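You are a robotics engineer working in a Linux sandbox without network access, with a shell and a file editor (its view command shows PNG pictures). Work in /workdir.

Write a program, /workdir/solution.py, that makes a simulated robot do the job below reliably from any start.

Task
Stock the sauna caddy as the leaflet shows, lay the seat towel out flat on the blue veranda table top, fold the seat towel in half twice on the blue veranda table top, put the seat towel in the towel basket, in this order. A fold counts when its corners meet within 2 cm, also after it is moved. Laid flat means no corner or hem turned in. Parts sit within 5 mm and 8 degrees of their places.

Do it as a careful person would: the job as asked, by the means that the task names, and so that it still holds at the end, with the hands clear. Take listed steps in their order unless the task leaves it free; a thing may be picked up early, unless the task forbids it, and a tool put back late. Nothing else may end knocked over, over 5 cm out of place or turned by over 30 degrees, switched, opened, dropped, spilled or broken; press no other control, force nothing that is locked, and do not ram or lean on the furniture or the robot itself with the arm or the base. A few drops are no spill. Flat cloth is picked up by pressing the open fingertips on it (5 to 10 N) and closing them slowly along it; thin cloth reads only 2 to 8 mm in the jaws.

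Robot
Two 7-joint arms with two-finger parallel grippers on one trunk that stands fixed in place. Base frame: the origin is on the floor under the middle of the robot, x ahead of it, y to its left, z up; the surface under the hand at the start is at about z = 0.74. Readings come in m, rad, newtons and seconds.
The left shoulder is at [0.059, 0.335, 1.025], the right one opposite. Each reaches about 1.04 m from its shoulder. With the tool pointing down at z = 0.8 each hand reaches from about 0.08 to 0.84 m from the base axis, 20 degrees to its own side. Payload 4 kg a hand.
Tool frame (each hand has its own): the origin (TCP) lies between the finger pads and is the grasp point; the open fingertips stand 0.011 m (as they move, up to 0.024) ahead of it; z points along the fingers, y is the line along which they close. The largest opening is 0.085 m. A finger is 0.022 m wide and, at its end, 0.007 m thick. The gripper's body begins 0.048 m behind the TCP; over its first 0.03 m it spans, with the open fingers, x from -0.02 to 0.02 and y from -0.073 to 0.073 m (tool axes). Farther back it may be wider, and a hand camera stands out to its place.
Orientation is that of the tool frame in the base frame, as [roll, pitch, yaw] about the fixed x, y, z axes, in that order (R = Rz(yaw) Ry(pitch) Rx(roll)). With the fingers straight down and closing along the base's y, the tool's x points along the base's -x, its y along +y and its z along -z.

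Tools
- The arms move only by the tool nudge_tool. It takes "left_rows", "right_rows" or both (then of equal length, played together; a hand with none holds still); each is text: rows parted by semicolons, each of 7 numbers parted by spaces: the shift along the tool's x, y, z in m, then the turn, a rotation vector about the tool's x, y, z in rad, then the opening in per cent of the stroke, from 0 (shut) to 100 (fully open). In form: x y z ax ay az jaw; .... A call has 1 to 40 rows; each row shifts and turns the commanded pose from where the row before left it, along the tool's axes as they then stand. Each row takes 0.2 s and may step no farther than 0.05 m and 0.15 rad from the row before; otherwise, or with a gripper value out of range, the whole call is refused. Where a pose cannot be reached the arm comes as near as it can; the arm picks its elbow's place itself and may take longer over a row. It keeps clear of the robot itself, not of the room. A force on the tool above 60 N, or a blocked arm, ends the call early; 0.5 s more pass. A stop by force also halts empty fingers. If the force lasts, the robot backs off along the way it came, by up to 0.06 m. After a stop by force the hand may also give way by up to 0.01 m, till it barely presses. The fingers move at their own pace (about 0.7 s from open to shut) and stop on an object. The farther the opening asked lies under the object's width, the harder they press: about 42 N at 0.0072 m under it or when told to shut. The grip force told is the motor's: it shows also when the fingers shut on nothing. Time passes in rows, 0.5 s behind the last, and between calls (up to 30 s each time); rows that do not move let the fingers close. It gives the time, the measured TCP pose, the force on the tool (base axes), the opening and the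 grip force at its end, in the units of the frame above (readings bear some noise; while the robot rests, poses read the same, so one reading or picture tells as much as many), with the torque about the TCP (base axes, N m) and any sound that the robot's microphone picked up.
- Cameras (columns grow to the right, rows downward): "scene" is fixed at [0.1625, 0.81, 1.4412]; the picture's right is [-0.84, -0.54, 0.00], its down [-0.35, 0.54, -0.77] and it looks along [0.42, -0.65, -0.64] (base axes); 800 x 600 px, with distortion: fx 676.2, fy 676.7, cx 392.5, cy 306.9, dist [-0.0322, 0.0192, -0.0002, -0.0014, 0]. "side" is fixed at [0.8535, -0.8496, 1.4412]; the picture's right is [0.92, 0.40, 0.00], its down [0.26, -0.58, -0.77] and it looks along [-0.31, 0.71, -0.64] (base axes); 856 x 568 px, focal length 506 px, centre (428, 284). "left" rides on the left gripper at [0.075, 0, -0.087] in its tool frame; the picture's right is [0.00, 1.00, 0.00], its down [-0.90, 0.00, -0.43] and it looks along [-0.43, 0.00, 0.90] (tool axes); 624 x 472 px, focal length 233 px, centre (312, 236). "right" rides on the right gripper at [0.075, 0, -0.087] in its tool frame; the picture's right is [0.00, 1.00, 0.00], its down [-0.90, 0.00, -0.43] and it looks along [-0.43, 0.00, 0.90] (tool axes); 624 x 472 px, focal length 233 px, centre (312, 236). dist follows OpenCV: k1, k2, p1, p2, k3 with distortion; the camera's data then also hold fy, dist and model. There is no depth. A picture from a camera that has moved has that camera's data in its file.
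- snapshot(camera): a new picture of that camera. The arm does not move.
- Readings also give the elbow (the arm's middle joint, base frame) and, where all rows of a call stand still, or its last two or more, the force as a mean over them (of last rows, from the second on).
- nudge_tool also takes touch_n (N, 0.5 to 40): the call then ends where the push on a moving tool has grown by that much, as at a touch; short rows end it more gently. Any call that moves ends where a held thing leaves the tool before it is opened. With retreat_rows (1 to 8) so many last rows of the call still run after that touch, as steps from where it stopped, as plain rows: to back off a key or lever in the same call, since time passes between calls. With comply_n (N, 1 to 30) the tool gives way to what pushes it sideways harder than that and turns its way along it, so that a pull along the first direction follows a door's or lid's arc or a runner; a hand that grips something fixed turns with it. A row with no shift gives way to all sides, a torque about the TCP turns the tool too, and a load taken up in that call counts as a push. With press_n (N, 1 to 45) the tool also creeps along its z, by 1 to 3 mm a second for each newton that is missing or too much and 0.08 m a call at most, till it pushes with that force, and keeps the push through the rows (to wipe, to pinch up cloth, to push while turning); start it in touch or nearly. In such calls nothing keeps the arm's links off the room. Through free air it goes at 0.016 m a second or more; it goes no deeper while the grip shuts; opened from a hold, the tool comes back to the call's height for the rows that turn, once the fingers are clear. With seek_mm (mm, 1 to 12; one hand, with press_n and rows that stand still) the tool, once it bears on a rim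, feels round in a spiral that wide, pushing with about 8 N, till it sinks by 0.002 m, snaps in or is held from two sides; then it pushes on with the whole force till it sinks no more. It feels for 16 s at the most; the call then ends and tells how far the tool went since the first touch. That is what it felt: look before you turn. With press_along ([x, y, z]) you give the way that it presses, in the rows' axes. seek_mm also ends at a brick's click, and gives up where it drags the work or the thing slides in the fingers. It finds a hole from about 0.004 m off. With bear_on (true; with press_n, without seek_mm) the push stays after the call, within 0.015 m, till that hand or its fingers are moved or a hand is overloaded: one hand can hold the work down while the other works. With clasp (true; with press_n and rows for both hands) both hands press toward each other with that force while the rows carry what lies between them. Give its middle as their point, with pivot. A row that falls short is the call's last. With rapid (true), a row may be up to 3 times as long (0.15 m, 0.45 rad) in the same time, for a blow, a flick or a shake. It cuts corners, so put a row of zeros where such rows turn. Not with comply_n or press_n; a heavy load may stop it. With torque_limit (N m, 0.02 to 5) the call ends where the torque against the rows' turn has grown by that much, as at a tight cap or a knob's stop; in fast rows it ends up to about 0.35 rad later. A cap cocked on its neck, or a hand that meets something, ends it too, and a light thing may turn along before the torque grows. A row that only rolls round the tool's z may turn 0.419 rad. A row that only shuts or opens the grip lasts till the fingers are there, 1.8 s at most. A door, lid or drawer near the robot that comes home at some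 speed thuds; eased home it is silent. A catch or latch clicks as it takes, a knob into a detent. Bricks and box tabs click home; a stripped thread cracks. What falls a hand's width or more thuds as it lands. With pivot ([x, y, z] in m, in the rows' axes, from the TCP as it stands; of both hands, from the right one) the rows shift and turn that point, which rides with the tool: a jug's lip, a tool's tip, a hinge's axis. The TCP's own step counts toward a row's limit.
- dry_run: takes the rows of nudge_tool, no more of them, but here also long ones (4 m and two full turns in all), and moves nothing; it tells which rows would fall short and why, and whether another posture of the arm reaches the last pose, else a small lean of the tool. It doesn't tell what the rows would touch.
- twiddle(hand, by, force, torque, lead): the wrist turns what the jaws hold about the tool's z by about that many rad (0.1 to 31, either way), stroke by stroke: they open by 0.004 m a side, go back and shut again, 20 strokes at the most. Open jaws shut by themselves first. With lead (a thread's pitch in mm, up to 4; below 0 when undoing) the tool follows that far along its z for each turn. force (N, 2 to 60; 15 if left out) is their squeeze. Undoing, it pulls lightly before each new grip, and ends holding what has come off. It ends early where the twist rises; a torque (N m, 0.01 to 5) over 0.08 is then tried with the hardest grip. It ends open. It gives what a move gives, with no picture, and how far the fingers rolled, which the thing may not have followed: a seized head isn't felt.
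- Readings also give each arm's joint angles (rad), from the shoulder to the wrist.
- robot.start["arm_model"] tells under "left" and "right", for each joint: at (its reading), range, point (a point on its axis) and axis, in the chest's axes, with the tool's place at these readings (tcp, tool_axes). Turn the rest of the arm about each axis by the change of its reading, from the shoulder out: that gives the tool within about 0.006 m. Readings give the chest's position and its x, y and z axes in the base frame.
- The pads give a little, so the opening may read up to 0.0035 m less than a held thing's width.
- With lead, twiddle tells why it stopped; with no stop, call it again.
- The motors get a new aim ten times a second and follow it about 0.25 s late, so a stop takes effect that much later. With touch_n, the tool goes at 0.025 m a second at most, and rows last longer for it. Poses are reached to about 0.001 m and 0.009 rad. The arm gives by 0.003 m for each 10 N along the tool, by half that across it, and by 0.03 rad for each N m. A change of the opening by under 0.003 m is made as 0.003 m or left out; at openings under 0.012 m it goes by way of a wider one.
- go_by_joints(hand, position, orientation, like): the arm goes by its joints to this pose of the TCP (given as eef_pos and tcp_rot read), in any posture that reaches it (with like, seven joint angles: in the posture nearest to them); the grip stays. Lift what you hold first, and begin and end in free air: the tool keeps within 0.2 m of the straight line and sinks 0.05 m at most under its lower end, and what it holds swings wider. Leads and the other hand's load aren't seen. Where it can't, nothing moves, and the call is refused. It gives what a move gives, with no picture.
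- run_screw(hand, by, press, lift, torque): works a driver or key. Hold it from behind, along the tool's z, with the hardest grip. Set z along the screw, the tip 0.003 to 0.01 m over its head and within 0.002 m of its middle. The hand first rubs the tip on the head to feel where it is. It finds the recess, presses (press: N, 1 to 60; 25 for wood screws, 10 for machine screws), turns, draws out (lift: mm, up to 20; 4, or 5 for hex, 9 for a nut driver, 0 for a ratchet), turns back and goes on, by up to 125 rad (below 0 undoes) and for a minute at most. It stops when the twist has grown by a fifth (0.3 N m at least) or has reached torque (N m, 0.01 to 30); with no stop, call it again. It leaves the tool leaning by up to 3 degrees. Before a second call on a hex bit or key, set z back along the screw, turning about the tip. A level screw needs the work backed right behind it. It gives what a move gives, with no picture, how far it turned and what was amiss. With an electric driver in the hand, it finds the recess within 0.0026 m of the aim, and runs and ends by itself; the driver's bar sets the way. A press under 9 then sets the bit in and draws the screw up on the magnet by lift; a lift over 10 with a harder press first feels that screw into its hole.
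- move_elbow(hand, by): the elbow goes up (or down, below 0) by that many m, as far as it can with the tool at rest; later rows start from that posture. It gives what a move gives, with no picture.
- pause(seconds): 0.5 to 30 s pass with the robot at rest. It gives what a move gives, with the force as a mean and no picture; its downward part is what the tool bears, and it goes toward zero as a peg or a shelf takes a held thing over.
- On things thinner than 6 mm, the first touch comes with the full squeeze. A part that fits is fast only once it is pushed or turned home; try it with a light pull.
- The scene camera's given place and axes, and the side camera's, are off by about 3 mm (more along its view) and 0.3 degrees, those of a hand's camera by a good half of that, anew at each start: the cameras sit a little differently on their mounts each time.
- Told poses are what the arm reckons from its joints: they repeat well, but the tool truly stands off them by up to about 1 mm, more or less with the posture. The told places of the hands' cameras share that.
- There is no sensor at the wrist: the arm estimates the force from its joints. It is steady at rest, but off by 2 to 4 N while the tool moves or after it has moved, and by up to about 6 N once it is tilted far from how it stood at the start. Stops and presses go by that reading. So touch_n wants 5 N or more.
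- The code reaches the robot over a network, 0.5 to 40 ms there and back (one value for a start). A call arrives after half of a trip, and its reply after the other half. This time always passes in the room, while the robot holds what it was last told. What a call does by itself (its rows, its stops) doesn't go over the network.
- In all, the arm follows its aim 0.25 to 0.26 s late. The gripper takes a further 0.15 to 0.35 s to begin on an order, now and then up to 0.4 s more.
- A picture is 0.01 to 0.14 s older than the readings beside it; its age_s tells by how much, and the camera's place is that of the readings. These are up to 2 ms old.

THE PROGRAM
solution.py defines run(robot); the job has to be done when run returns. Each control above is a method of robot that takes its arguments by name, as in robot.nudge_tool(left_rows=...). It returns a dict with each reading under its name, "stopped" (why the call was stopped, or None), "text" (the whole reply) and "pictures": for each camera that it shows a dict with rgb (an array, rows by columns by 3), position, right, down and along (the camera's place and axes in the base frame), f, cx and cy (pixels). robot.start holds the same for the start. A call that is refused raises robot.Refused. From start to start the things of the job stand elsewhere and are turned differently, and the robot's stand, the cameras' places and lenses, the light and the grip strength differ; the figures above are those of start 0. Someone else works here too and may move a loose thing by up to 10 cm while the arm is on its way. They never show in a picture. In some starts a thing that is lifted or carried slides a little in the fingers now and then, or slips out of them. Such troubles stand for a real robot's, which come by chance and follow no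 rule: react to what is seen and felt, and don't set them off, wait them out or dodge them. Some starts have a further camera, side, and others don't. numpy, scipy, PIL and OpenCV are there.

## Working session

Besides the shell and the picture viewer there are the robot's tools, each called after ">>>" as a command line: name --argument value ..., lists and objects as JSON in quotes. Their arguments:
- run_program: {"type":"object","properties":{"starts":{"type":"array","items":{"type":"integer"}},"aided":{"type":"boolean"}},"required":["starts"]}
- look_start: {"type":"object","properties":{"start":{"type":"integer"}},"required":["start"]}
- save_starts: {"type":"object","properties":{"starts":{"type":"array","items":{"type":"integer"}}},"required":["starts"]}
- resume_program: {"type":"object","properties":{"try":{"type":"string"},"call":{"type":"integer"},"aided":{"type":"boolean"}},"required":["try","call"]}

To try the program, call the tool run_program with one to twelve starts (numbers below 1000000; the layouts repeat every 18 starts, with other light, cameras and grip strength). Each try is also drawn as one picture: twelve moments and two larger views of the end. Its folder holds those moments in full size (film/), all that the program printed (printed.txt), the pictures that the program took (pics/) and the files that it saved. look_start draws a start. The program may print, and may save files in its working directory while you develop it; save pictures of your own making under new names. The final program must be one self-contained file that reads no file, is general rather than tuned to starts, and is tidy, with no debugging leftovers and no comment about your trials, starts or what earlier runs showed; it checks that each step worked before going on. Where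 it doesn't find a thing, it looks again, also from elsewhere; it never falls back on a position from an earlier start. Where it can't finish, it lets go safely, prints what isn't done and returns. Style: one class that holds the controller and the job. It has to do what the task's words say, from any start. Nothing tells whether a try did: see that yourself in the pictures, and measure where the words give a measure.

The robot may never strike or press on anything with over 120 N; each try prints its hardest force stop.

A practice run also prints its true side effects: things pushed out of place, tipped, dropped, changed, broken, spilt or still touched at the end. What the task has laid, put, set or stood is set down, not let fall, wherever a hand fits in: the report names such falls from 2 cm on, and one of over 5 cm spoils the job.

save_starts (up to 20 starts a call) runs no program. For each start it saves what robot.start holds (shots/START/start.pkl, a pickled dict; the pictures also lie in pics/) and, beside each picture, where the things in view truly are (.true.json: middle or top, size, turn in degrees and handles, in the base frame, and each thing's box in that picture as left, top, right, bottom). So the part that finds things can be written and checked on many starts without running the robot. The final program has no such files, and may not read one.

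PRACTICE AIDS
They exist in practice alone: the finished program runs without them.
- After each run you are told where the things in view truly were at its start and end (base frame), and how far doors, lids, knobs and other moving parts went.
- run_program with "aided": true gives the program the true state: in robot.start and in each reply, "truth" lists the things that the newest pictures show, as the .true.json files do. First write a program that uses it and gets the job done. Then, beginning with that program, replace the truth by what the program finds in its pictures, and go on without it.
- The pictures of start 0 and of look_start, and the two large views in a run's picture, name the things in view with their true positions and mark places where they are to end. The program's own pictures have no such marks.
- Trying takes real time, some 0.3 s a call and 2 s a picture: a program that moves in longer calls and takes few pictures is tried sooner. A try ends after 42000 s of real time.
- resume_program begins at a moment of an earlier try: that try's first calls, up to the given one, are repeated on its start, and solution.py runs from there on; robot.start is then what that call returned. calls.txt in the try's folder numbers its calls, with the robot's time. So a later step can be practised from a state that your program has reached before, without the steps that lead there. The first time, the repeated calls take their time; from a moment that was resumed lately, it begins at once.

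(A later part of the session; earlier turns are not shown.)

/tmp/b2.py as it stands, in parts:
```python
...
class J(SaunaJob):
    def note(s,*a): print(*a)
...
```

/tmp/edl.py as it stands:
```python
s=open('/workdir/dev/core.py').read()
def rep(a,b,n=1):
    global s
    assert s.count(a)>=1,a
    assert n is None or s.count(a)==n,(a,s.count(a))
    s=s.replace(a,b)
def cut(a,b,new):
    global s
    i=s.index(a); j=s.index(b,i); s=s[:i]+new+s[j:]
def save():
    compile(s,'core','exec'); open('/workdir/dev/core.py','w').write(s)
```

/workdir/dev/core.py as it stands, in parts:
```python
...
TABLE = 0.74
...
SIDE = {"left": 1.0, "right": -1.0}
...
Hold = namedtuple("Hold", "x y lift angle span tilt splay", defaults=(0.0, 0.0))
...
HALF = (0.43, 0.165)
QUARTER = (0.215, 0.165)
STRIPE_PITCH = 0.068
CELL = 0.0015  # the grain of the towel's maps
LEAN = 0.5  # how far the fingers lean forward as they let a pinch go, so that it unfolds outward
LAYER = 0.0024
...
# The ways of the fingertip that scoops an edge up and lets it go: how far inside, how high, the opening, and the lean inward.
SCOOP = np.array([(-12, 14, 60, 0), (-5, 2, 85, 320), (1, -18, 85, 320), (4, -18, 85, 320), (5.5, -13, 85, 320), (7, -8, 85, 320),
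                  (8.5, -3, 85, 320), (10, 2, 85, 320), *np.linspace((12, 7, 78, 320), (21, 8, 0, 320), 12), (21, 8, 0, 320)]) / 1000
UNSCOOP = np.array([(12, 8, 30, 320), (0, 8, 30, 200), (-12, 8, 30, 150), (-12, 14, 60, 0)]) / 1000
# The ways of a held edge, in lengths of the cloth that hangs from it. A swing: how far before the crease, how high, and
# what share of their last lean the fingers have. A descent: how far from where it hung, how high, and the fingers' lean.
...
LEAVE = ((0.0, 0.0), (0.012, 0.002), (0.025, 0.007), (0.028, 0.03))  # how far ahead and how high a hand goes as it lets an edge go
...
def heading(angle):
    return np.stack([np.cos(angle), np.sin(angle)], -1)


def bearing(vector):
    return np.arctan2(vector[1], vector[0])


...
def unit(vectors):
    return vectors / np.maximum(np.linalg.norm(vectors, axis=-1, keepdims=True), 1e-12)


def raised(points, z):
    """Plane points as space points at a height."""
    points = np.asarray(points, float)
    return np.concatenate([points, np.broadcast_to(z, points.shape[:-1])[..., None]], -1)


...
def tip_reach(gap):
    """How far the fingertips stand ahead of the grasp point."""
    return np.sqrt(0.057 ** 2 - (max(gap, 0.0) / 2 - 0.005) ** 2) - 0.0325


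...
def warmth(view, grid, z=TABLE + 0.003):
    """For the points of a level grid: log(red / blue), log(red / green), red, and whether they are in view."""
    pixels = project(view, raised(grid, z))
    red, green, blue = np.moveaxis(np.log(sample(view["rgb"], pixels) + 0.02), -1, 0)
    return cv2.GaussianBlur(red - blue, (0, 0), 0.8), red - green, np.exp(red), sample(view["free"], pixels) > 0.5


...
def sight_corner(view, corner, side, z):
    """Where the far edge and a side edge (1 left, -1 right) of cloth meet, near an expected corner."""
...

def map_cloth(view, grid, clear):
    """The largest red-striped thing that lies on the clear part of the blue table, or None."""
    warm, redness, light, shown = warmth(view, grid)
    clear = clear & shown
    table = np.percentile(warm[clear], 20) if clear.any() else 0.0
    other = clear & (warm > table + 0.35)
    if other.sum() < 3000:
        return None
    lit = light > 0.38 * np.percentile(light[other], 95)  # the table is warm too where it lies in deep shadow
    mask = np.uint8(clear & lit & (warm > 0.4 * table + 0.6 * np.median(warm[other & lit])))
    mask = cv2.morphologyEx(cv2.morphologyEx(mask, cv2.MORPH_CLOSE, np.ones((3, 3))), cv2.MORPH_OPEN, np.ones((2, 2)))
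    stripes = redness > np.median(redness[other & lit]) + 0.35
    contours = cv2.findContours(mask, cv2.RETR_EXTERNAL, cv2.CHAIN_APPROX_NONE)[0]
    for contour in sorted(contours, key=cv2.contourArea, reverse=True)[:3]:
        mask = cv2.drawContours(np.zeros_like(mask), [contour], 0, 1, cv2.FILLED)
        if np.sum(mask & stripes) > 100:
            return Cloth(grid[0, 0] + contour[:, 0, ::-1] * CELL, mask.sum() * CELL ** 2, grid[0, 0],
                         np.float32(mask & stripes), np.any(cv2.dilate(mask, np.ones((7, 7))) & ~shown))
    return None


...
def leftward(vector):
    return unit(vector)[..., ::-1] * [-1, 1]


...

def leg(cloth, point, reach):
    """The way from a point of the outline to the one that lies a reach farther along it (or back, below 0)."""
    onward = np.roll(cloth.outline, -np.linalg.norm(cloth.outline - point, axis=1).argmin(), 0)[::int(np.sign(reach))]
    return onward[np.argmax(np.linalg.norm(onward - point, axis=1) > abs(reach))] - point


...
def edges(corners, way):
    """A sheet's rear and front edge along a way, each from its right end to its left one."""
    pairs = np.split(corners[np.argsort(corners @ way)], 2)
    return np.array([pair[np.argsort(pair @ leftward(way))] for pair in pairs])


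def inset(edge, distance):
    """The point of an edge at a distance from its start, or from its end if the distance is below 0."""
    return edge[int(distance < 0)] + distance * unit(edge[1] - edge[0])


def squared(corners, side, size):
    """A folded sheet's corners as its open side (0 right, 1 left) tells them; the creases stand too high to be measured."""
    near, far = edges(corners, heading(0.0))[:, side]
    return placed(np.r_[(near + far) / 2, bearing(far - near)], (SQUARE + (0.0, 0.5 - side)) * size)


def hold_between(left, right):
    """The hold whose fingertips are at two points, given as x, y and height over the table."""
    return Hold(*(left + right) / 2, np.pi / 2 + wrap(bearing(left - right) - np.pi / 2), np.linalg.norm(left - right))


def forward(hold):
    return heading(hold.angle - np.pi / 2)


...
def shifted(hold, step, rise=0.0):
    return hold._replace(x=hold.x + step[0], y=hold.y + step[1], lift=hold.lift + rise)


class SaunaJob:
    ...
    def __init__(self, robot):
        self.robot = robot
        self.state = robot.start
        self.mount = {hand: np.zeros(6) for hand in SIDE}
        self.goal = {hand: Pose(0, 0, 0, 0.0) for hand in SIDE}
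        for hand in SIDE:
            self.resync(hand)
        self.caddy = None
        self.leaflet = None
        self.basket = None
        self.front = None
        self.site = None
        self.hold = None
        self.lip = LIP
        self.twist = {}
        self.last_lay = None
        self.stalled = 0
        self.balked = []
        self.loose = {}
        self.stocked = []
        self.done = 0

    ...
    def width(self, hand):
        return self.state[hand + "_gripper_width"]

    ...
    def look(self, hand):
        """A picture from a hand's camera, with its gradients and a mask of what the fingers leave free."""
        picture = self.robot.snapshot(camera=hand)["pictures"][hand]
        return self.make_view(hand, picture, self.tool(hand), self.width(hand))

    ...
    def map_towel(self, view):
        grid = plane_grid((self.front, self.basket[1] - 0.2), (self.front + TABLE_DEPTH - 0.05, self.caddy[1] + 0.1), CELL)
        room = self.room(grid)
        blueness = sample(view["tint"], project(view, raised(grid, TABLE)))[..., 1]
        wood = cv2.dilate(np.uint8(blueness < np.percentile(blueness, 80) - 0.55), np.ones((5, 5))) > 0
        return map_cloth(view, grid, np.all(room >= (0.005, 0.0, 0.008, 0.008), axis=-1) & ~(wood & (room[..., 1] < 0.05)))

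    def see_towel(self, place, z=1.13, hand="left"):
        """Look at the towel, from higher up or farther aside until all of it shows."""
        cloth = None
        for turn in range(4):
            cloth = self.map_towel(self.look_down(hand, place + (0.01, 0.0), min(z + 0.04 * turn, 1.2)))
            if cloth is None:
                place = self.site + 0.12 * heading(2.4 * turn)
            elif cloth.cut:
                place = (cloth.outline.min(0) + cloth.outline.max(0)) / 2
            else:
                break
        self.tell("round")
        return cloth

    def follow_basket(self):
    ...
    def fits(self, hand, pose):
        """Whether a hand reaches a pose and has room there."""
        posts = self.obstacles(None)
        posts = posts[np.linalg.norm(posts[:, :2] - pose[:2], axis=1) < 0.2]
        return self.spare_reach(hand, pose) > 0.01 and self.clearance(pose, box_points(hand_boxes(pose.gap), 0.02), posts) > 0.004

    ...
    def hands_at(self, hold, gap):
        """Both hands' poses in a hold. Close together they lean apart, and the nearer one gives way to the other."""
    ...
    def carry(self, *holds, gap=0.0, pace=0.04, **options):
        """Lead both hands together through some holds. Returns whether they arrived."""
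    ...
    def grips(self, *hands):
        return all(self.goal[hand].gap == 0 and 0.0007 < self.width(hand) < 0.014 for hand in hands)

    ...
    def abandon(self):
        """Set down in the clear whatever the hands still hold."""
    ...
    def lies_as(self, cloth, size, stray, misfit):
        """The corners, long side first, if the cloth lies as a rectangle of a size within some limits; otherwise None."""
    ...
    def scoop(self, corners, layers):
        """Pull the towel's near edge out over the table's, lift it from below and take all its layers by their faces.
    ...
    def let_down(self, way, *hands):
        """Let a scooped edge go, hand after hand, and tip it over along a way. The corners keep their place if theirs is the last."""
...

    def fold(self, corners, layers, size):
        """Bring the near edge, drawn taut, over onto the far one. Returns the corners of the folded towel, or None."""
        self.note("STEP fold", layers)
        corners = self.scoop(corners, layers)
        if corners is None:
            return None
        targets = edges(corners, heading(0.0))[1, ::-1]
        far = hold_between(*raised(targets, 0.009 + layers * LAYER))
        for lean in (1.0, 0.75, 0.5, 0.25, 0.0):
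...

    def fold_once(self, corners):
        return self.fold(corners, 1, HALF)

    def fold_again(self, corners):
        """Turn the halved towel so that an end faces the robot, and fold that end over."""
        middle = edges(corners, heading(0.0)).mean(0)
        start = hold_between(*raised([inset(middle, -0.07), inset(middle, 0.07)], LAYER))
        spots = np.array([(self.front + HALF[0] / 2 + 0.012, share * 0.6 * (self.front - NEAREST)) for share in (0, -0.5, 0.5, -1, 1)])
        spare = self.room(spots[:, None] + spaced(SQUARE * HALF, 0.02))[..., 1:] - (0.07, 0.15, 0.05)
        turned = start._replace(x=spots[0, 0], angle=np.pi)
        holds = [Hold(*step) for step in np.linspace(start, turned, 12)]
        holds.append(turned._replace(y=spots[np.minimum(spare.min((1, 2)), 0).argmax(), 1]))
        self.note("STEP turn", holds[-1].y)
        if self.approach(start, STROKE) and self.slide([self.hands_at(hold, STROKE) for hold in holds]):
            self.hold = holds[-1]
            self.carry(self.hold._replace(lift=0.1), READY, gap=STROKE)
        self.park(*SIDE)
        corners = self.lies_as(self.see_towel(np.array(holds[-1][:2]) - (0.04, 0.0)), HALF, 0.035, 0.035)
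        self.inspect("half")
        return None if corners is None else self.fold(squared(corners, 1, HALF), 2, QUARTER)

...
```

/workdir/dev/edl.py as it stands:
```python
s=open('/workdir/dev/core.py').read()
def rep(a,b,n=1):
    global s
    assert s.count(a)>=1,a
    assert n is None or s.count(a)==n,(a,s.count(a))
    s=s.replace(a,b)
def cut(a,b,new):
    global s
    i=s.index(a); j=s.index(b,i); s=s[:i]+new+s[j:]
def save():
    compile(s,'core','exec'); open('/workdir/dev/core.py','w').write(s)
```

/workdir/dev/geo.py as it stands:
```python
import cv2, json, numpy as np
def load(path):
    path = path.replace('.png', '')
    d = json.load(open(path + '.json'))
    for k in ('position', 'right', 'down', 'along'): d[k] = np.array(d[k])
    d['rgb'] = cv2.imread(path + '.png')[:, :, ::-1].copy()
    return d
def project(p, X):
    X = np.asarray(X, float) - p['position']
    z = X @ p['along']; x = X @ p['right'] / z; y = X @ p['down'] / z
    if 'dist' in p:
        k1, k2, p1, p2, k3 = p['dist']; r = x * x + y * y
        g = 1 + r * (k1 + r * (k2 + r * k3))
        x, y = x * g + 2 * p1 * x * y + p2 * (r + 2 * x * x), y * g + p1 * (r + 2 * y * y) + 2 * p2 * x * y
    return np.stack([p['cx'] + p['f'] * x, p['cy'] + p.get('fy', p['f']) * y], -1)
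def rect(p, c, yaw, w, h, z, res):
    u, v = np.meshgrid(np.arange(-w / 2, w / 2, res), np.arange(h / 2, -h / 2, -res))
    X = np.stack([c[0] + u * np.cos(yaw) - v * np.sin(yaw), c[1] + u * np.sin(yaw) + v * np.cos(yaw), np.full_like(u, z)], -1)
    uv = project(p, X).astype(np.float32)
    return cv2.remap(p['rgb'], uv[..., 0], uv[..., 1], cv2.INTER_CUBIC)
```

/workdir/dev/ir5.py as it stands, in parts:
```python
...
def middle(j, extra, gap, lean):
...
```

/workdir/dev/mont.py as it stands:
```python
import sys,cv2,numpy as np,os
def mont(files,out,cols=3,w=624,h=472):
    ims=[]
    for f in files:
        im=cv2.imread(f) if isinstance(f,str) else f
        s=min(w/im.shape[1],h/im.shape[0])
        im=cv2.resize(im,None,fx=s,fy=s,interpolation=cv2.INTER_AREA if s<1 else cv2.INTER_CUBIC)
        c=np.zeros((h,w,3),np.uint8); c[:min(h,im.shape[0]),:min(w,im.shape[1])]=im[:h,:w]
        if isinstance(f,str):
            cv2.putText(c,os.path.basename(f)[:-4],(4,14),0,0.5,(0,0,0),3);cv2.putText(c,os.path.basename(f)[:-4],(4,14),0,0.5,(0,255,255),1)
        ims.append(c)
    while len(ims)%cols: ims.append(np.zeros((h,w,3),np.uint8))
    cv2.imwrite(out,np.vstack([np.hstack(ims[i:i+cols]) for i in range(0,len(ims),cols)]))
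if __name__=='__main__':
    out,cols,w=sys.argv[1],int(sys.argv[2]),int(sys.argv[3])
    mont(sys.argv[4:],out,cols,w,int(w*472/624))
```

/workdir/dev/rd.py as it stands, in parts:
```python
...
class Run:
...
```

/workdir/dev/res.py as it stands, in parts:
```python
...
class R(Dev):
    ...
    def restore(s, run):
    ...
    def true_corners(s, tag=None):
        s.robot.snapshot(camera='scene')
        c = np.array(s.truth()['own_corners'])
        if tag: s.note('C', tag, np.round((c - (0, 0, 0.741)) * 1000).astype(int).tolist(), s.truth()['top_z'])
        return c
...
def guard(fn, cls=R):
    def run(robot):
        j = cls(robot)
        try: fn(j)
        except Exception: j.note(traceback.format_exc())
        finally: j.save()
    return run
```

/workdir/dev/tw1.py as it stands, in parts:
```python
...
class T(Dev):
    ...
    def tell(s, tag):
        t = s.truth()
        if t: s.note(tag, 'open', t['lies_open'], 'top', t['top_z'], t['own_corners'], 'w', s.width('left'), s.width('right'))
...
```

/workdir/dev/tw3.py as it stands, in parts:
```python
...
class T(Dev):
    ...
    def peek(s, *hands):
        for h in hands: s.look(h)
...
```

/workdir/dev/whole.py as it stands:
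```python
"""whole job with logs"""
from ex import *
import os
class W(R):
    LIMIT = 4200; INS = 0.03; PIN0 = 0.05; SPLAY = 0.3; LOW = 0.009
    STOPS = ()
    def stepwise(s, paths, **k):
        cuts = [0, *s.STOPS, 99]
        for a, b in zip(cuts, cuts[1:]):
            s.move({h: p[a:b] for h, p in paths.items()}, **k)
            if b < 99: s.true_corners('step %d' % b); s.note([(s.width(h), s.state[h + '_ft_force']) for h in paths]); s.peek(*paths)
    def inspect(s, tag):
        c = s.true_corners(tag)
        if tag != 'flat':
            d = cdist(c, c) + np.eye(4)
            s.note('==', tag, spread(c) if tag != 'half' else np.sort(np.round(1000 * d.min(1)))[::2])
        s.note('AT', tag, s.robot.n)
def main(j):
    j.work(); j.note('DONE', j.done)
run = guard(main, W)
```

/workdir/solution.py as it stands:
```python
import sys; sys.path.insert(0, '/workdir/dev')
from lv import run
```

```bash
cd /workdir/dev && cat > e_.py <<'EOF'
from edl import *
rep("STRIPE_PITCH = 0.068\n", "STRIPE_PITCH = 0.0684\n")
cut("SCOOP = np.array(", "# The ways of a held edge", '''SCOOP = np.array([(-12, 14, 60, 0), (-5, 2, 85, 320), (1, -18, 85, 320), *np.linspace((4, -18, 85, 320), (10, 2, 85, 320), 5),
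                  (12, 6, 78, 320), (14, 9, 71, 320), *np.linspace((16, 12, 64, 320), (31, 20, 0, 320), 10), (31, 20, 0, 320)]) / 1000
UNSCOOP = np.array([(21, 8, 0, 320), (12, 8, 30, 320), (0, 8, 30, 200), (-12, 8, 30, 150), (-12, 14, 60, 0)]) / 1000
''')
cut("# The ways of a held edge", "DESCENT", '''# The ways of a held edge, in lengths of the cloth that hangs from it. A swing: how far before the crease, and how high.
# A descent: how far from where it hung, how high, and the fingers' lean.
SWING = ((0.8, 0.33), (0.61, 0.57), (0.35, 0.76), (0.1, 0.85), (-0.1, 0.84), (-0.35, 0.73), (-0.6, 0.54), (-0.82, 0.31), (-0.95, 0.1), (-1.0, 0.0))
''')
rep('''def map_cloth(view, grid, clear):''', '''def sight_stripe(view, place, way, reach, z):
    """Where a red stripe crosses a way, within some reach of a place, measured along that way; NaN if none shows."""
    line = place + np.arange(-reach, reach, 0.001)[:, None] * way
    _, redness, _, shown = warmth(view, line[:, None] + np.arange(-0.016, 0.017, 0.004)[:, None] * leftward(way), z)
    red = np.convolve(np.mean(shown * np.clip(redness - 0.4, 0, 0.4), axis=1), np.hanning(15), "same")
    return line[red.argmax()] @ way if red.max() > 0.5 else np.nan


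def map_cloth(view, grid, clear):''')
rep('''def leg(cloth, point, reach):''', '''def stripe_offset(cloth, place, way):
    """How far the nearest of the evenly spaced stripes lies from a place, along a way across them."""
    along = (cloth.origin + CELL * np.argwhere(cloth.red) - place) @ way
    return bearing(heading(2 * np.pi * along / STRIPE_PITCH).sum(0)) * STRIPE_PITCH / (2 * np.pi)


def leg(cloth, point, reach):''')
rep('''        self.site = None
''', '''        self.site = None
        self.cloth = None
''')
rep('''        self.tell("round")
        return cloth''', '''        self.tell("round")
        self.cloth = cloth
        return cloth''')
cut("    def fold(self, corners, layers, size):", "    def fold_once(", '''    def match_stripes(self, far, spacing):
        """Draw the held edge on toward the far one, until the stripe behind it lies a spacing short of the last one beneath."""
        way = forward(far)
        for _ in range(3):
            tips = []
            for hand in SIDE:
                view, tip = self.look(hand), self.hold[:2] + SIDE[hand] * self.hold.span / 2 * heading(self.hold.angle)
                beside = tip - 0.025 * SIDE[hand] * leftward(way)
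                lower = sight_stripe(view, beside + ((far[:2] - tip) @ way - 0.005) * way, way, 0.022, TABLE + 2 * LAYER)
                upper = sight_stripe(view, beside - 0.046 * way, way, 0.032, TABLE + 4 * LAYER)
                self.note("stripes", hand, np.round(1000 * np.array([lower - far[:2] @ way, upper - tip @ way, lower - upper - spacing])))
                tips.append(tip + np.clip(np.nan_to_num(lower - upper - spacing, nan=(far[:2] - tip) @ way - self.lip - 0.01), 0.0, 0.04) * way)
            goal = hold_between(*raised(tips, self.hold.lift))._replace(span=self.hold.span, splay=self.hold.splay)
            if np.linalg.norm(np.subtract(goal, self.hold)[:2]) < 0.002:
                break
            self.carry(goal, pace=0.008, rest=1)
            self.true_corners("drawn")

    def fold(self, corners, layers, size, spacing=None):
        """Bring the near edge, drawn taut, over onto the far one. Returns the corners of the folded towel, or None.

        With the spacing that the stripes are to have, the edge lands short and they guide it the rest of the way."""
        self.note("STEP fold", layers, spacing)
        corners = self.scoop(corners, layers)
        if corners is None:
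            return None
        targets = edges(corners, heading(0.0))[1, ::-1]
        far = hold_between(*raised(targets, 0.009 + layers * LAYER))
        for lean in (1.0, 0.75, 0.5, 0.25, 0.0):
            end = shifted(far, -self.lip * forward(far))._replace(span=1.05 * self.hold.span, tilt=-0.55 * lean, splay=0.15 + 0.15 * lean)
            if all(self.fits(hand, pose) for hand, pose in self.hands_at(shifted(end, (LEAVE[2][0], 0.0), LEAVE[2][1]), 0.022).items()):
                break
        start = np.array(self.hold._replace(span=end.span, splay=0.3))
        landing = shifted(end, -(0.03 if spacing else 0.003) * forward(far), 0.002)
        swing = [Hold(*(start + landing + before * (start - landing)) / 2)._replace(lift=landing.lift + high * (landing.x - start[0]) / 2, tilt=0.0)
                 for before, high in SWING]
        self.note("aim", np.round(1000 * corners).tolist(), np.round(end, 4))
        if not self.carry(*swing[:-3], pace=0.03, rest=2):
            return self.abandon()
        self.true_corners("over")
        seen = np.array([sight_corner(self.look(hand), target, SIDE[hand], TABLE + layers * LAYER) for hand, target in zip(SIDE, targets)])
        slip = np.clip(seen - targets, -0.03, 0.03)
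        self.note("slip", np.round(1000 * slip).tolist())
        slip[:, 1] = slip[0, 1] - 0.002 if spacing else slip[:, 1].mean() - 0.003  # a crease stands too high to be sighted from aside
        change = np.subtract(hold_between(*raised(targets + slip, far.lift)), far)
        if not self.carry(*(Hold(*(hold + change)) for hold in swing[-3:]), pace=0.018, rest=1):
            return self.abandon()
        if spacing:
            self.true_corners("landed")
            self.match_stripes(Hold(*(far + change)), spacing)
        held = self.carry(self.hold._replace(lift=end.lift, tilt=end.tilt)) and self.grips(*SIDE)
        self.note("lean", lean, [self.width(hand) for hand in SIDE], np.round(self.hold, 4))
        self.true_corners("down")
        self.peek(*SIDE)
        self.let_down(forward(far), "right", "left")
        cloth = self.see_towel(far[:2] - (far.x - self.front) / 4 * forward(far), 1.05)
        self.inspect("half" if layers == 1 else "quarter")
        return self.lies_as(cloth, size, 0.02, 0.024) if held else None

''')
rep('''        start = hold_between(*raised([inset(middle, -0.07), inset(middle, 0.07)], LAYER))
''', '''        spacing = STRIPE_PITCH + 2 * stripe_offset(self.cloth, middle.mean(0), unit(middle[0] - middle[1]))
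        start = hold_between(*raised([inset(middle, -0.07), inset(middle, 0.07)], LAYER))
''')
rep("self.fold(squared(corners, 1, HALF), 2, QUARTER)", "self.fold(squared(corners, 1, HALF), 2, QUARTER, spacing)")
save()
EOF
python3 e_.py && cat > sv.py <<'EOF'
"""fold 2 from a turned half"""
from whole import *
def main(j):
    j.restore('113_start58')
    corners = j.lies_as(j.map_towel(j.look('left')), HALF, 0.035, 0.035)
    j.fold(squared(corners, 1, HALF), 2, QUARTER, STRIPE_PITCH + 0.0078)
run = guard(main, W)
EOF
cd .. && printf "import sys; sys.path.insert(0,'/workdir/dev')\nfrom sv import run\n" > solution.py && python3 -c "import solution"
```

```text
(no output)
```

>>> resume_program --try "130_start58" --call 266 --aided true

```text
start 58: the program ran to its end; ended at 502 s after 45 calls; force stops 0; side effects: none; picture: runs/137_start58/film.png
truly, at the start (base frame, m): sauna caddy middle [0.492, 0.472, 0.751], turned 64.0 degrees; brown scent bottle middle [0.674, 0.213, 0.785], turned 88.0 degrees; green scent bottle middle [0.622, 0.141, 0.785], turned -108.0 degrees; grey scent bottle middle [0.534, 0.16, 0.785], turned 113.0 degrees; foot balm pot middle [0.396, 0.123, 0.766], turned 169.0 degrees; round yellow soap middle [0.348, 0.047, 0.758], turned -174.0 degrees; round bath brush middle [0.362, 0.207, 0.773], turned -112.0 degrees; berry cordial can middle [0.523, 0.257, 0.786], turned -95.0 degrees; berry cordial can middle [0.642, 0.049, 0.786], turned -125.0 degrees; seat towel middle [0.446, -0.065, 0.759], its own corners [[0.456, 0.04, 0.741], [0.511, -0.108, 0.741], [0.392, -0.18, 0.742], [0.347, -0.013, 0.756]], 27% lying open; blue veranda table top top [0.62, 0.0, 0.74], turned -90.0 degrees; towel basket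 top [0.488, -0.379, 0.745], turned -107.0 degrees; towel basket middle [0.488, -0.379, 0.76], turned -107.0 degrees; sauna caddy leaflet middle [0.845, 0.383, 0.873], turned -89.0 degrees
truly, at the end (base frame, m): sauna caddy middle [0.492, 0.472, 0.751], turned 64.0 degrees; brown scent bottle middle [0.438, 0.459, 0.793], turned 57.0 degrees; green scent bottle middle [0.467, 0.523, 0.793], turned -4.0 degrees; grey scent bottle middle [0.506, 0.426, 0.793], turned 113.0 degrees; foot balm pot middle [0.537, 0.488, 0.774], turned 168.0 degrees; round yellow soap middle [0.576, 0.392, 0.766], turned -174.0 degrees; round bath brush middle [0.606, 0.454, 0.781], turned -112.0 degrees; berry cordial can middle [0.369, 0.492, 0.794], turned -94.0 degrees; berry cordial can middle [0.399, 0.556, 0.794], turned 167.0 degrees; seat towel middle [0.59, 0.005, 0.744], its own corners [[0.701, 0.08, 0.749], [0.695, 0.081, 0.746], [0.698, 0.077, 0.741], [0.686, 0.079, 0.749]], 26% lying open; blue veranda table top top [0.62, 0.0, 0.74], turned -90.0 degrees; towel basket top [0.488, -0.379, 0.745], turned -107.0 degrees; towel basket middle [0.488, -0.379, 0.76], turned -107.0 degrees
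```

```bash
cd /workdir && tail -n +6 runs/137_start58/log.txt | cut -c1-200; cd dev; python3 rd.py '137*' 4 480 5:16
```

```text
[1 v0 t442 r1] sheet [ 7.  3. -1. -3.] stray 5.2 area 1.02
[1 v0 t442 r1] STEP fold 2 0.0762
[1 v0 t442 r1] seen [[288.0, -84.0], [718.0, -81.0], [716.0, 84.0], [286.0, 81.0]]
[6 v0 t460 r13] level left -0.0023
[7 v0 t462 r19] level right -0.0034
[9 v0 t464 r26] C pulled [[254, 75, 0], [688, 82, 6], [691, 79, 1], [261, 74, -1]] 0.758
[12 v2 t469 r46] scooped [0.0023, 0.0029] None
[13 v2 t469 r47] C scooped [[282, 76, 43], [685, 82, 6], [689, 79, 1], [285, 73, 32]] 0.784
[15 v4 t469 r48] aim [[259.0, -84.0], [689.0, -84.0], [688.0, 81.0], [259.0, 81.0]] [ 0.665  -0.0017  0.0138  1.5708  0.1291 -0.55    0.3   ]
[17 v4 t474 r70] C over [[566, 82, 129], [685, 82, 6], [689, 79, 1], [565, 77, 120]] 0.87
[19 v6 t474 r72] slip [[2.0, -1.0], [0.0, -4.0]]
[21 v6 t477 r86] C landed [[637, 80, 37], [686, 82, 6], [689, 79, 1], [636, 75, 28]] 0.778
[22 v7 t477 r86] stripes left [ -6. -62.  33.]
[23 v8 t477 r87] stripes right [-6. nan nan]
[25 v8 t478 r96] C drawn [[672, 78, 37], [694, 81, 5], [697, 77, 2], [671, 74, 28]] 0.778
[26 v9 t478 r97] stripes left [ 5. nan nan]
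[27 v10 t478 r98] stripes right [-1. nan nan]
[28 v10 t480 r106] lean 1.0 [0.0023, 0.0029] [ 0.6626 -0.0045  0.0138  1.4561  0.1292 -0.55    0.3   ]
[29 v10 t480 r107] C down [[678, 79, 35], [694, 81, 6], [697, 77, 2], [674, 74, 27]] 0.778
[34 v12 t483 r123] C let right [[678, 82, 35], [695, 81, 5], [698, 77, 3], [675, 77, 27]] 0.778
[37 v12 t486 r131] C let left [[701, 80, 8], [695, 81, 5], [698, 77, 0], [686, 79, 8]] 0.757
[41 v14 t496 r137] HOME right [-1.014, 0.316, -1.468, 1.534, 0.318, 1.567, 2.499]
[44 v15 t502 r141] T round open 0.26 top 0.757 [[0.701, 0.08, 0.749], [0.695, 0.081, 0.746], [0.698, 0.077, 0.741], [0.686, 0.079, 0.749]]
[45 v15 t502 r142] C quarter [[701, 80, 8], [695, 81, 5], [698, 77, 0], [686, 79, 8]] 0.757
[45 v15 t502 r142] == quarter 15
[45 v15 t502 r142] AT quarter 45
[45 v15 t502 r142] sheet [1. 4. 2. 2.] stray 2.1 area 1.041
```

View /workdir/v/a.png

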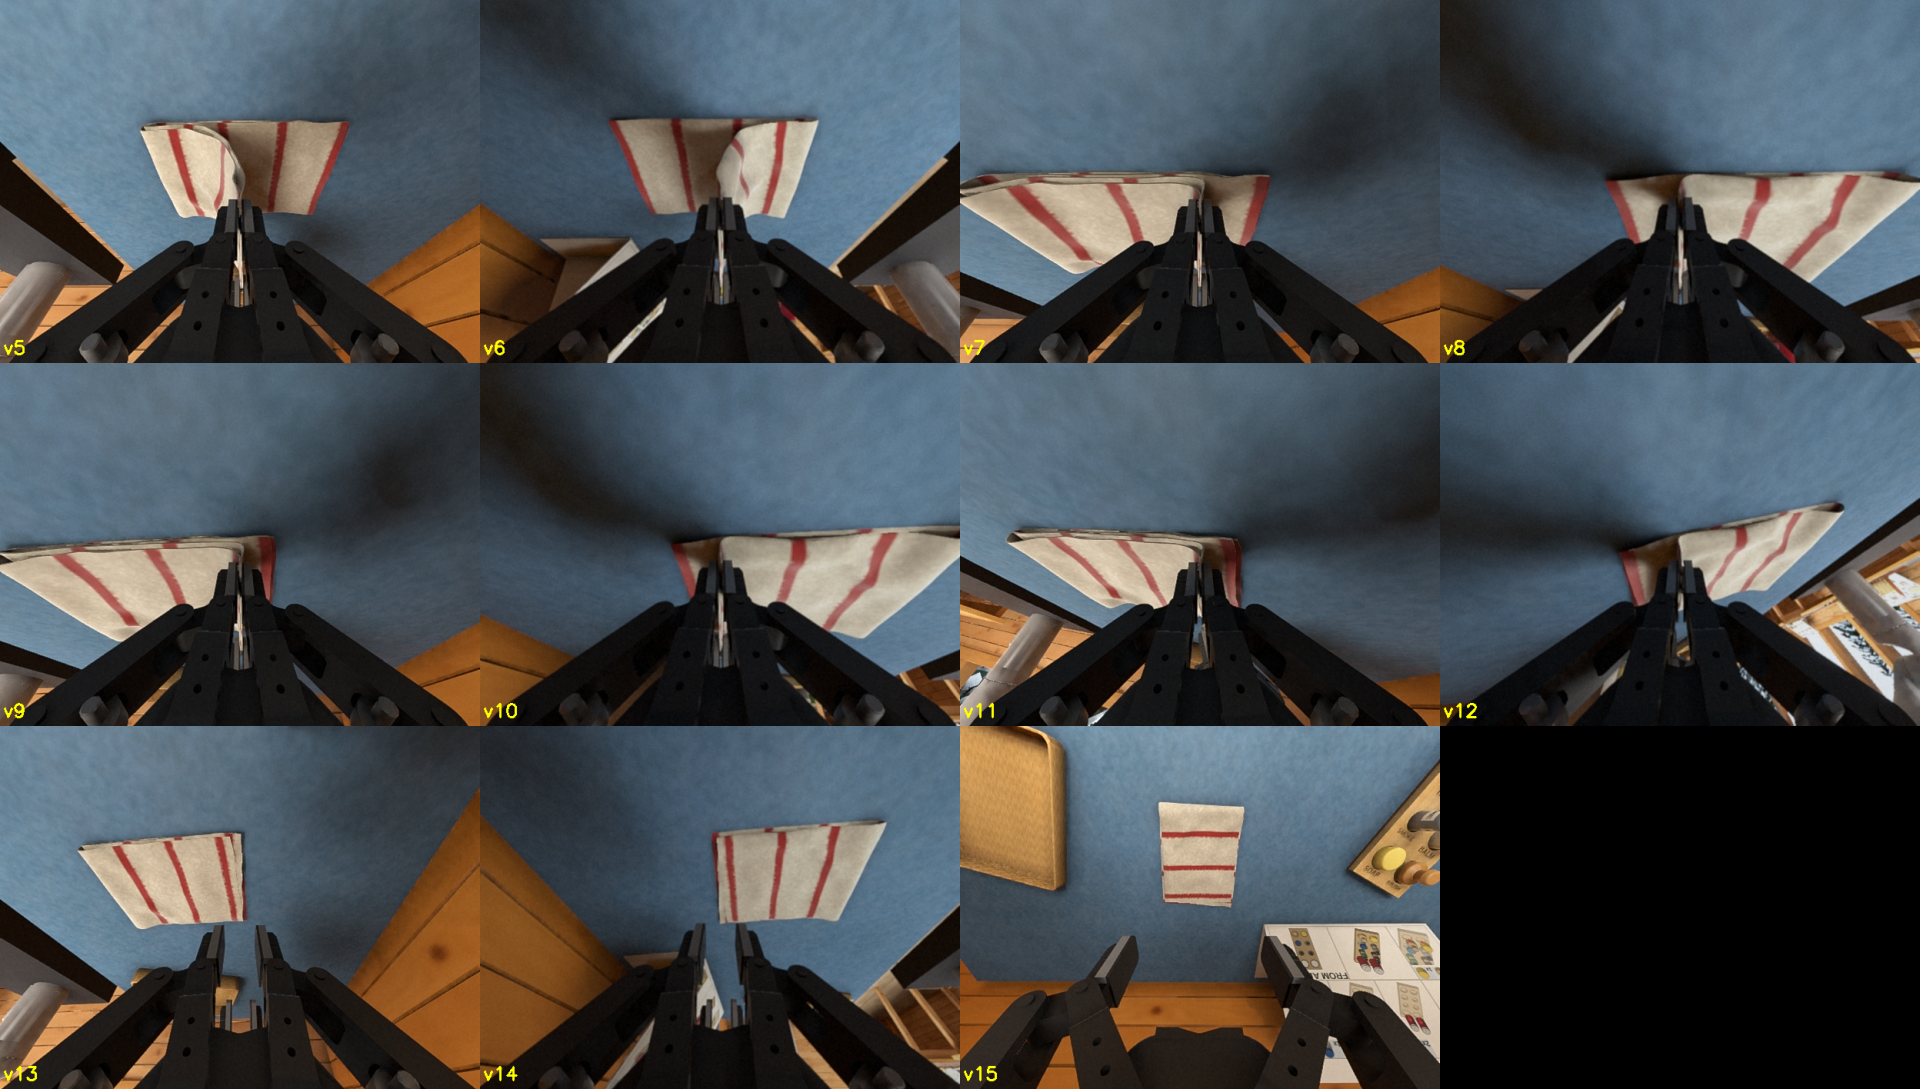

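```bash
cd /workdir/dev && cat > t.py <<'EOF'
from rd import *
r = Run('137*')
for i in (7, 8, 9, 10):
    v = r.view(i); tip = v['tool'][0] + tip_reach(0) * v['tool'][1][:, 2]; s = SIDE[v['hand']]
    print(i, np.round(1000 * tip))
    for inside in (0.01, 0.02, 0.03, 0.04, 0.06, 0.08, 0.1, 0.12, 0.14):
        line = tip[:2] + np.arange(-0.09, -0.014, 0.001)[:, None] * (1, 0) - (0, s * inside)
        _, red, _, shown = warmth(v, line[:, None] + np.zeros((3, 2)), TABLE + 4 * LAYER)
        l2 = tip[:2] + np.arange(0.01, 0.07, 0.001)[:, None] * (1, 0) - (0, s * inside)
        _, red2, _, shown2 = warmth(v, l2[:, None] + np.zeros((3, 2)), TABLE + 2 * LAYER)
        f = lambda red, l: round(1000 * l[np.convolve(np.clip(red[:, 0] - .4, 0, .4), np.hanning(15), 'same').argmax(), 0])
        print('  ', inside, 'max', red.max().round(2), 'med', np.median(red).round(2), 'at', f(red, line), 'shown', shown[red[:, 0].argmax(), 0], '| base', red2.max().round(2), np.median(red2).round(2), f(red2, l2), shown2[red2[:, 0].argmax(), 0])
EOF
python3 t.py
```

```text
7 [637.  60. 759.]
   0.01 max 0.57 med 0.09 at 574 shown True | base 0.92 0.13 684 True
   0.02 max 0.67 med 0.09 at 575 shown True | base 0.93 0.11 684 True
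   0.03 max 0.67 med 0.09 at 575 shown False | base 0.86 0.1 684 True
   0.04 max 0.69 med 0.09 at 575 shown False | base 0.76 0.11 685 False
   0.06 max 0.75 med 0.09 at 572 shown False | base 0.67 0.09 685 False
   0.08 max 0.11 med -0.01 at 547 shown False | base 0.62 0.04 686 False
   0.1 max 0.07 med -0.0 at 547 shown False | base 0.29 0.02 647 False
   0.12 max 0.21 med 0.01 at 547 shown False | base 0.22 0.01 647 False
   0.14 max 0.25 med 0.03 at 547 shown False | base 0.26 0.02 647 False
8 [635. -68. 758.]
   0.01 max 0.41 med 0.04 at 574 shown True | base 0.62 0.07 683 True
   0.02 max 0.6 med 0.05 at 573 shown True | base 0.69 0.06 683 True
   0.03 max 0.62 med 0.05 at 573 shown False | base 0.73 0.07 683 False
   0.04 max 0.55 med 0.05 at 571 shown False | base 0.74 0.06 683 False
   0.06 max 0.37 med 0.03 at 545 shown False | base 0.76 0.06 683 False
   0.08 max 0.1 med -0.03 at 545 shown False | base 0.71 0.01 682 False
   0.1 max 0.3 med -0.04 at 545 shown False | base 0.11 0.01 645 False
   0.12 max 0.35 med -0.03 at 545 shown False | base 0.25 0.04 645 False
   0.14 max 0.41 med -0.01 at 547 shown False | base 0.58 -0.0 698 False
9 [670.  58. 759.]
   0.01 max 0.62 med 0.09 at 607 shown True | base 0.99 -0.17 692 True
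   0.02 max 0.64 med 0.09 at 606 shown False | base 1.1 -0.18 691 True
   0.03 max 0.65 med 0.09 at 606 shown False | base 1.06 -0.2 692 True
   0.04 max 0.72 med 0.09 at 604 shown False | base 0.84 -0.2 692 False
   0.06 max 0.52 med 0.09 at 598 shown False | base 0.75 -0.19 691 False
   0.08 max 0.24 med 0.0 at 580 shown False | base 0.15 -0.18 680 False
   0.1 max 0.44 med 0.01 at 653 shown False | base 0.14 0.0 680 False
   0.12 max 0.43 med 0.05 at 645 shown False | base 0.23 0.01 680 False
   0.14 max 0.45 med 0.03 at 641 shown False | base 0.32 0.06 680 False
10 [656. -69. 759.]
   0.01 max 0.53 med 0.05 at 595 shown True | base 0.65 -0.21 686 True
   0.02 max 0.53 med 0.05 at 599 shown True | base 0.71 -0.22 686 False
   0.03 max 0.54 med 0.05 at 598 shown False | base 0.77 -0.24 687 False
   0.04 max 0.52 med 0.05 at 599 shown False | base 0.76 -0.24 686 False
   0.06 max 0.49 med 0.04 at 599 shown False | base 0.54 -0.17 692 False
   0.08 max 0.11 med -0.01 at 566 shown False | base 0.56 -0.01 667 False
   0.1 max 0.33 med -0.03 at 566 shown False | base 0.25 0.03 666 False
   0.12 max 0.43 med -0.02 at 602 shown False | base 0.37 0.08 666 False
   0.14 max 0.37 med -0.0 at 566 shown False | base 0.28 -0.03 666 False
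```

```bash
cd /workdir/dev && cat > e_.py <<'EOF'
from edl import *
cut("    _, redness, _, shown = warmth(view, line[:, None] + np.arange(-0.016", "def map_cloth", '''    redness = warmth(view, line[:, None] + np.linspace(-0.012, 0.012, 9)[:, None] * leftward(way), z)[1]
    red = np.convolve(np.clip(redness - 0.15, 0, 0.5).mean(1), np.hanning(15), "same")
    return line[red.argmax()] @ way if np.ptp(red) > 0.7 else np.nan


''')
rep("tip - 0.025 * SIDE[hand] * leftward(way)", "tip - 0.008 * SIDE[hand] * leftward(way)")
save()
EOF
python3 e_.py; cat > t.py <<'EOF'
from rd import *
r = Run('137*'); way = heading(0.0)
for i in (7, 8, 9, 10):
    v = r.view(i); tip = (v['tool'][0] + tip_reach(0) * v['tool'][1][:, 2])[:2]; s = SIDE[v['hand']]; b = tip - 0.008 * s * leftward(way)
    lo, up = sight_stripe(v, b + (0.689 - tip[0] - 0.003) * way, way, 0.022, TABLE + 2 * LAYER), sight_stripe(v, b - 0.046 * way, way, 0.032, TABLE + 4 * LAYER)
    print(i, tip, lo, up, lo - up - 0.0762)
EOF
python3 t.py; grep -n "stow" -A22 /workdir/runs/130_start58/log.txt | cut -c1-190 | head -40
```

```text
7 [0.6366 0.06  ] 0.6839999999999999 0.5736143457297279 0.03418565427027202
8 [ 0.635  -0.0678] 0.6839999999999999 0.5719645630870044 0.03583543691299555
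9 [0.6698 0.0585] 0.691 0.6067887568960408 0.008011243103959106
10 [ 0.6563 -0.0686] 0.6859999999999999 0.5963308397112669 0.01346916028873306
6:[0 v-1 t356 r0] VAR {'FROM': '113_start58', 'DO': 'flat once again stow'}
7-[3 v0 t361 r3] T round open 0.98 top 0.752 [[0.323, 0.295, 0.741], [0.34, -0.134, 0.741], [0.667, -0.125, 0.741], [0.652, 0.298, 0.741]]
8-[3 v0 t361 r3] sheet [ 2. -4. -1.  2.] stray 6.0 area 1.003
9-[3 v0 t361 r3] sheet [ 2. -4. -1.  2.] stray 6.0 area 1.003
10-[4 v0 t361 r4] C flat [[323, 295, 0], [340, -134, 0], [667, -125, 0], [652, 298, 0]] 0.752
11-[4 v0 t361 r4] AT flat 4
12-[4 v0 t361 r4] STEP fold 1
13-[4 v0 t361 r4] seen [[323.0, 298.0], [340.0, -134.0], [667.0, -129.0], [655.0, 300.0]]
14-[9 v0 t372 r13] level left -0.0009
15-[10 v0 t374 r17] level right -0.0009
16-[12 v0 t376 r23] C pulled [[260, 292, 0], [262, -133, -3], [595, -138, 0], [595, 287, 0]] 0.749
17-[15 v2 t384 r44] scooped [0.0016, 0.0016] None
18-[16 v2 t384 r45] C scooped [[279, 283, 31], [273, -126, 29], [588, -143, 0], [594, 285, 0]] 0.772
19-[18 v4 t384 r47] aim [[261.0, 298.0], [261.0, -134.0], [587.0, -143.0], [593.0, 286.0]] [ 0.5689  0.0722  0.0114  1.5584  0.3901 -0.55    0.3   ]
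20-[20 v4 t390 r71] C over [[517, 293, 101], [517, -148, 115], [591, -144, 0], [592, 283, 0]] 0.86
21-[22 v6 t390 r73] slip [[0.0, -3.0], [6.0, -6.0]]
22-[23 v6 t393 r84] lean 1.0 [0.0016, 0.0016] [ 0.5689  0.0722  0.0114  1.5584  0.3901 -0.55    0.3   ]
23-[24 v6 t393 r85] C down [[576, 290, 15], [579, -152, 26], [593, -143, 0], [592, 283, 0]] 0.774
24-[29 v8 t396 r97] C let right [[575, 290, 16], [596, -140, 6], [593, -142, 0], [592, 283, 0]] 0.772
25-[32 v8 t399 r105] C let left [[589, 289, 1], [596, -140, 6], [593, -142, 0], [592, 283, 0]] 0.759
26-[36 v10 t404 r109] HOME left [-0.885, 0.703, -1.906, 1.536, 0.686, 1.81, 2.018]
27-[37 v10 t408 r112] HOME right [-0.929, 0.607, -1.794, 1.522, 0.6, 1.74, 2.143]
28-[40 v11 t414 r116] T round open 0.49 top 0.759 [[0.589, 0.289, 0.742], [0.596, -0.14, 0.747], [0.593, -0.142, 0.741], [0.592, 0.283, 0.741]]
--
61:[89 v23 t499 r281] STEP stow
62-[92 v24 t504 r284] basket now [ 1. -1. -1.] 0.87
63-[95 v24 t510 r290] level right -0.0003
64-[99 v25 t524 r315] T round open 0.26 top 0.763 [[0.335, -0.096, 0.749], [0.341, -0.087, 0.745], [0.336, -0.083, 0.741], [0.34, -0.089, 0.753]]
65-[100 v25 t524 r316] C moved [[335, -96, 8], [341, -87, 4], [336, -83, 0], [340, -89, 12]] 0.763
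66-[100 v25 t524 r316] == moved 15
67-[100 v25 t524 r316] AT moved 100
68-[100 v25 t524 r316] sheet [-5.  3. 14.  4.] stray 16.1 area 1.05
69-[100 v25 t524 r316] seen [[331.0, -85.0], [546.0, -80.0], [541.0, 85.0], [326.0, 79.0]]
70-[105 v25 t542 r327] level left -0.0072
71-[106 v25 t544 r332] level right -0.0043
72-[108 v25 t546 r340] C pulled [[262, -95, 7], [265, -86, 5], [260, -82, 0], [270, -87, 14]] 0.762
73-[111 v27 t552 r361] scooped [0.0081, 0.0065] None
74-[112 v27 t552 r362] C scooped [[272, -90, 42], [276, -84, 23], [275, -83, 22], [273, -85, 43]] 0.786
75-[116 v29 t559 r402] C hung [[570, -493, 288], [575, -489, 272], [575, -488, 272], [578, -488, 292]] 1.033
76-[120 v31 t564 r426] C down [[372, -437, 47], [382, -433, 34], [381, -432, 34], [378, -433, 54]] 0.798
```

```bash
cd /workdir/dev && cat ft.py; cat fake.py | head -70; cat all.txt; tail -12 ../runs/130_start58/log.txt | cut -c1-170
```

```text
"""fake run of the folds"""
from fake import *
from whole import W
import core
os.chdir('/tmp')
for run in sys.argv[1:]:
  for turn in (0,):
    j=W(Fake()); j.restore(run); j.TURN=turn
    j.true_corners=lambda *a:0; j.peek=lambda *a:0; j.see_towel=lambda *a:None; j.inspect=lambda t:0; j.follow_basket=lambda:0; j.look=lambda h:None; core.sight_corner=lambda v,c,*a:c
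    f=round(j.front,3); y=min(j.site[1],.085); Y=-.6*(f-.225)*(j.leaflet[1]<.35)
    shapes=iter([np.array([f+.2325,y])+SQUARE*(.165,.43), np.array([f+.227,Y])+SQUARE*HALF, np.array([f+.3075,Y])+SQUARE*QUARTER, np.array([f+.16,0])+SQUARE*QUARTER, None])
    j.lies_as=lambda *a:next(shapes)
    mv=j.move; L=[]
    def move(paths,**k):
        g=dict(j.goal); r=mv(paths,**k)
        for leg in zip(*paths.values()):
            n=dict(g,**dict(zip(paths,leg)))
            for t in (.5,1):
                P=[Pose(*(np.array(g[h])*(1-t)+t*np.array(n[h]))) for h in SIDE]
                L.append((j.apart(*P),min(cdist([wrist(P[0])],forearm('right',P[1])).min(),cdist([wrist(P[1])],forearm('left',P[0])).min()),min(j.spare_reach(h,p) for h,p in zip(SIDE,P)),-max(np.linalg.norm(tool_axes(p)[:2,2]) for p in P),min(j.clearance(p,box_points(hand_boxes(p.gap),.015),j.obstacles(None)) if p.z<.85 and p.x>f+.07 else 1 for p in P)))
            g=n
        return r
    j.move=move; c=j.site+SQUARE*(0.33,0.43); out=[]
    for step in (j.fold_once,j.fold_again,j.stow):
        L.clear(); c=step(c); out+=[np.round(1000*np.min(L,0)).astype(int)]
    print(run,f,*out)
"""A stand-in robot that follows the rows exactly and shows a recorded picture: finds plain bugs before a real try."""
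from rd import *
import types
class Fake:
    class Refused(Exception): pass
    def __init__(s):
        s.start = pickle.load(open('/workdir/shots/0/start.pkl', 'rb')); s.st = {k: v for k, v in s.start.items() if k not in ('pictures',)}
        s.st.update(stopped=None, text='')
    def nudge_tool(s, **kw):
        n = set()
        for h in SIDE:
            if h + '_rows' in kw:
                p = np.array(s.st[h + '_eef_pos'], float); R = Rotation.from_euler('xyz', s.st[h + '_tcp_rot'])
                rows = np.array([r.split() for r in kw[h + '_rows'].split(';')], float); n.add(len(rows)); assert len(rows) <= 40
                for r in rows:
                    assert np.linalg.norm(r[:3]) <= 0.05 * (1 + 2 * kw.get("rapid", 0)) and np.linalg.norm(r[3:6]) <= 0.15, r
                    p = p + R.apply(r[:3]); R = R * Rotation.from_rotvec(r[3:6])
                s.st.update({h + '_eef_pos': list(p), h + '_tcp_rot': list(R.as_euler('xyz')), h + '_gripper_width': max(0.005, r[6] * 0.00085)})
        assert len(n) == 1
        return dict(s.st)
    def go_by_joints(s, hand, position, orientation, like):
        s.st.update({hand + '_eef_pos': position, hand + '_tcp_rot': orientation}); return dict(s.st)
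    def pause(s, **kw): return dict(s.st)
    def snapshot(s, camera):
        return dict(s.st, pictures={camera: s.start['pictures'][camera]})
113_start54 113_start55 113_start56 113_start57 113_start58 113_start59 093_start42 093_start43 113_start62 113_start63 093_start46 113_start65 093_start48 113_start67 113_start68 093_start51 093_start52
[111 v27 t552 r361] scooped [0.0081, 0.0065] None
[112 v27 t552 r362] C scooped [[272, -90, 42], [276, -84, 23], [275, -83, 22], [273, -85, 43]] 0.786
[116 v29 t559 r402] C hung [[570, -493, 288], [575, -489, 272], [575, -488, 272], [578, -488, 292]] 1.033
[120 v31 t564 r426] C down [[372, -437, 47], [382, -433, 34], [381, -432, 34], [378, -433, 54]] 0.798
[125 v33 t567 r442] C let left [[371, -437, 47], [381, -433, 34], [381, -432, 33], [378, -433, 54]] 0.797
[128 v33 t570 r451] C let right [[345, -431, 6], [356, -424, 8], [353, -427, 5], [361, -436, 48]] 0.798
[135 v36 t583 r463] T round open 0.24 top 0.778 [[0.345, -0.433, 0.746], [0.355, -0.425, 0.748], [0.352, -0.427, 0.746], [0.351, -0.433, 0.75]]
[135 v36 t583 r463] sheet [ 10.   5. -24.   0.] stray 13.5 area 0.989
[136 v36 t583 r464] C stowed [[345, -433, 5], [355, -425, 7], [352, -427, 5], [351, -433, 9]] 0.778
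[136 v36 t583 r464] == stowed 12
[136 v36 t583 r464] AT stowed 136
[136 v36 t583 r464] STOWED True
```

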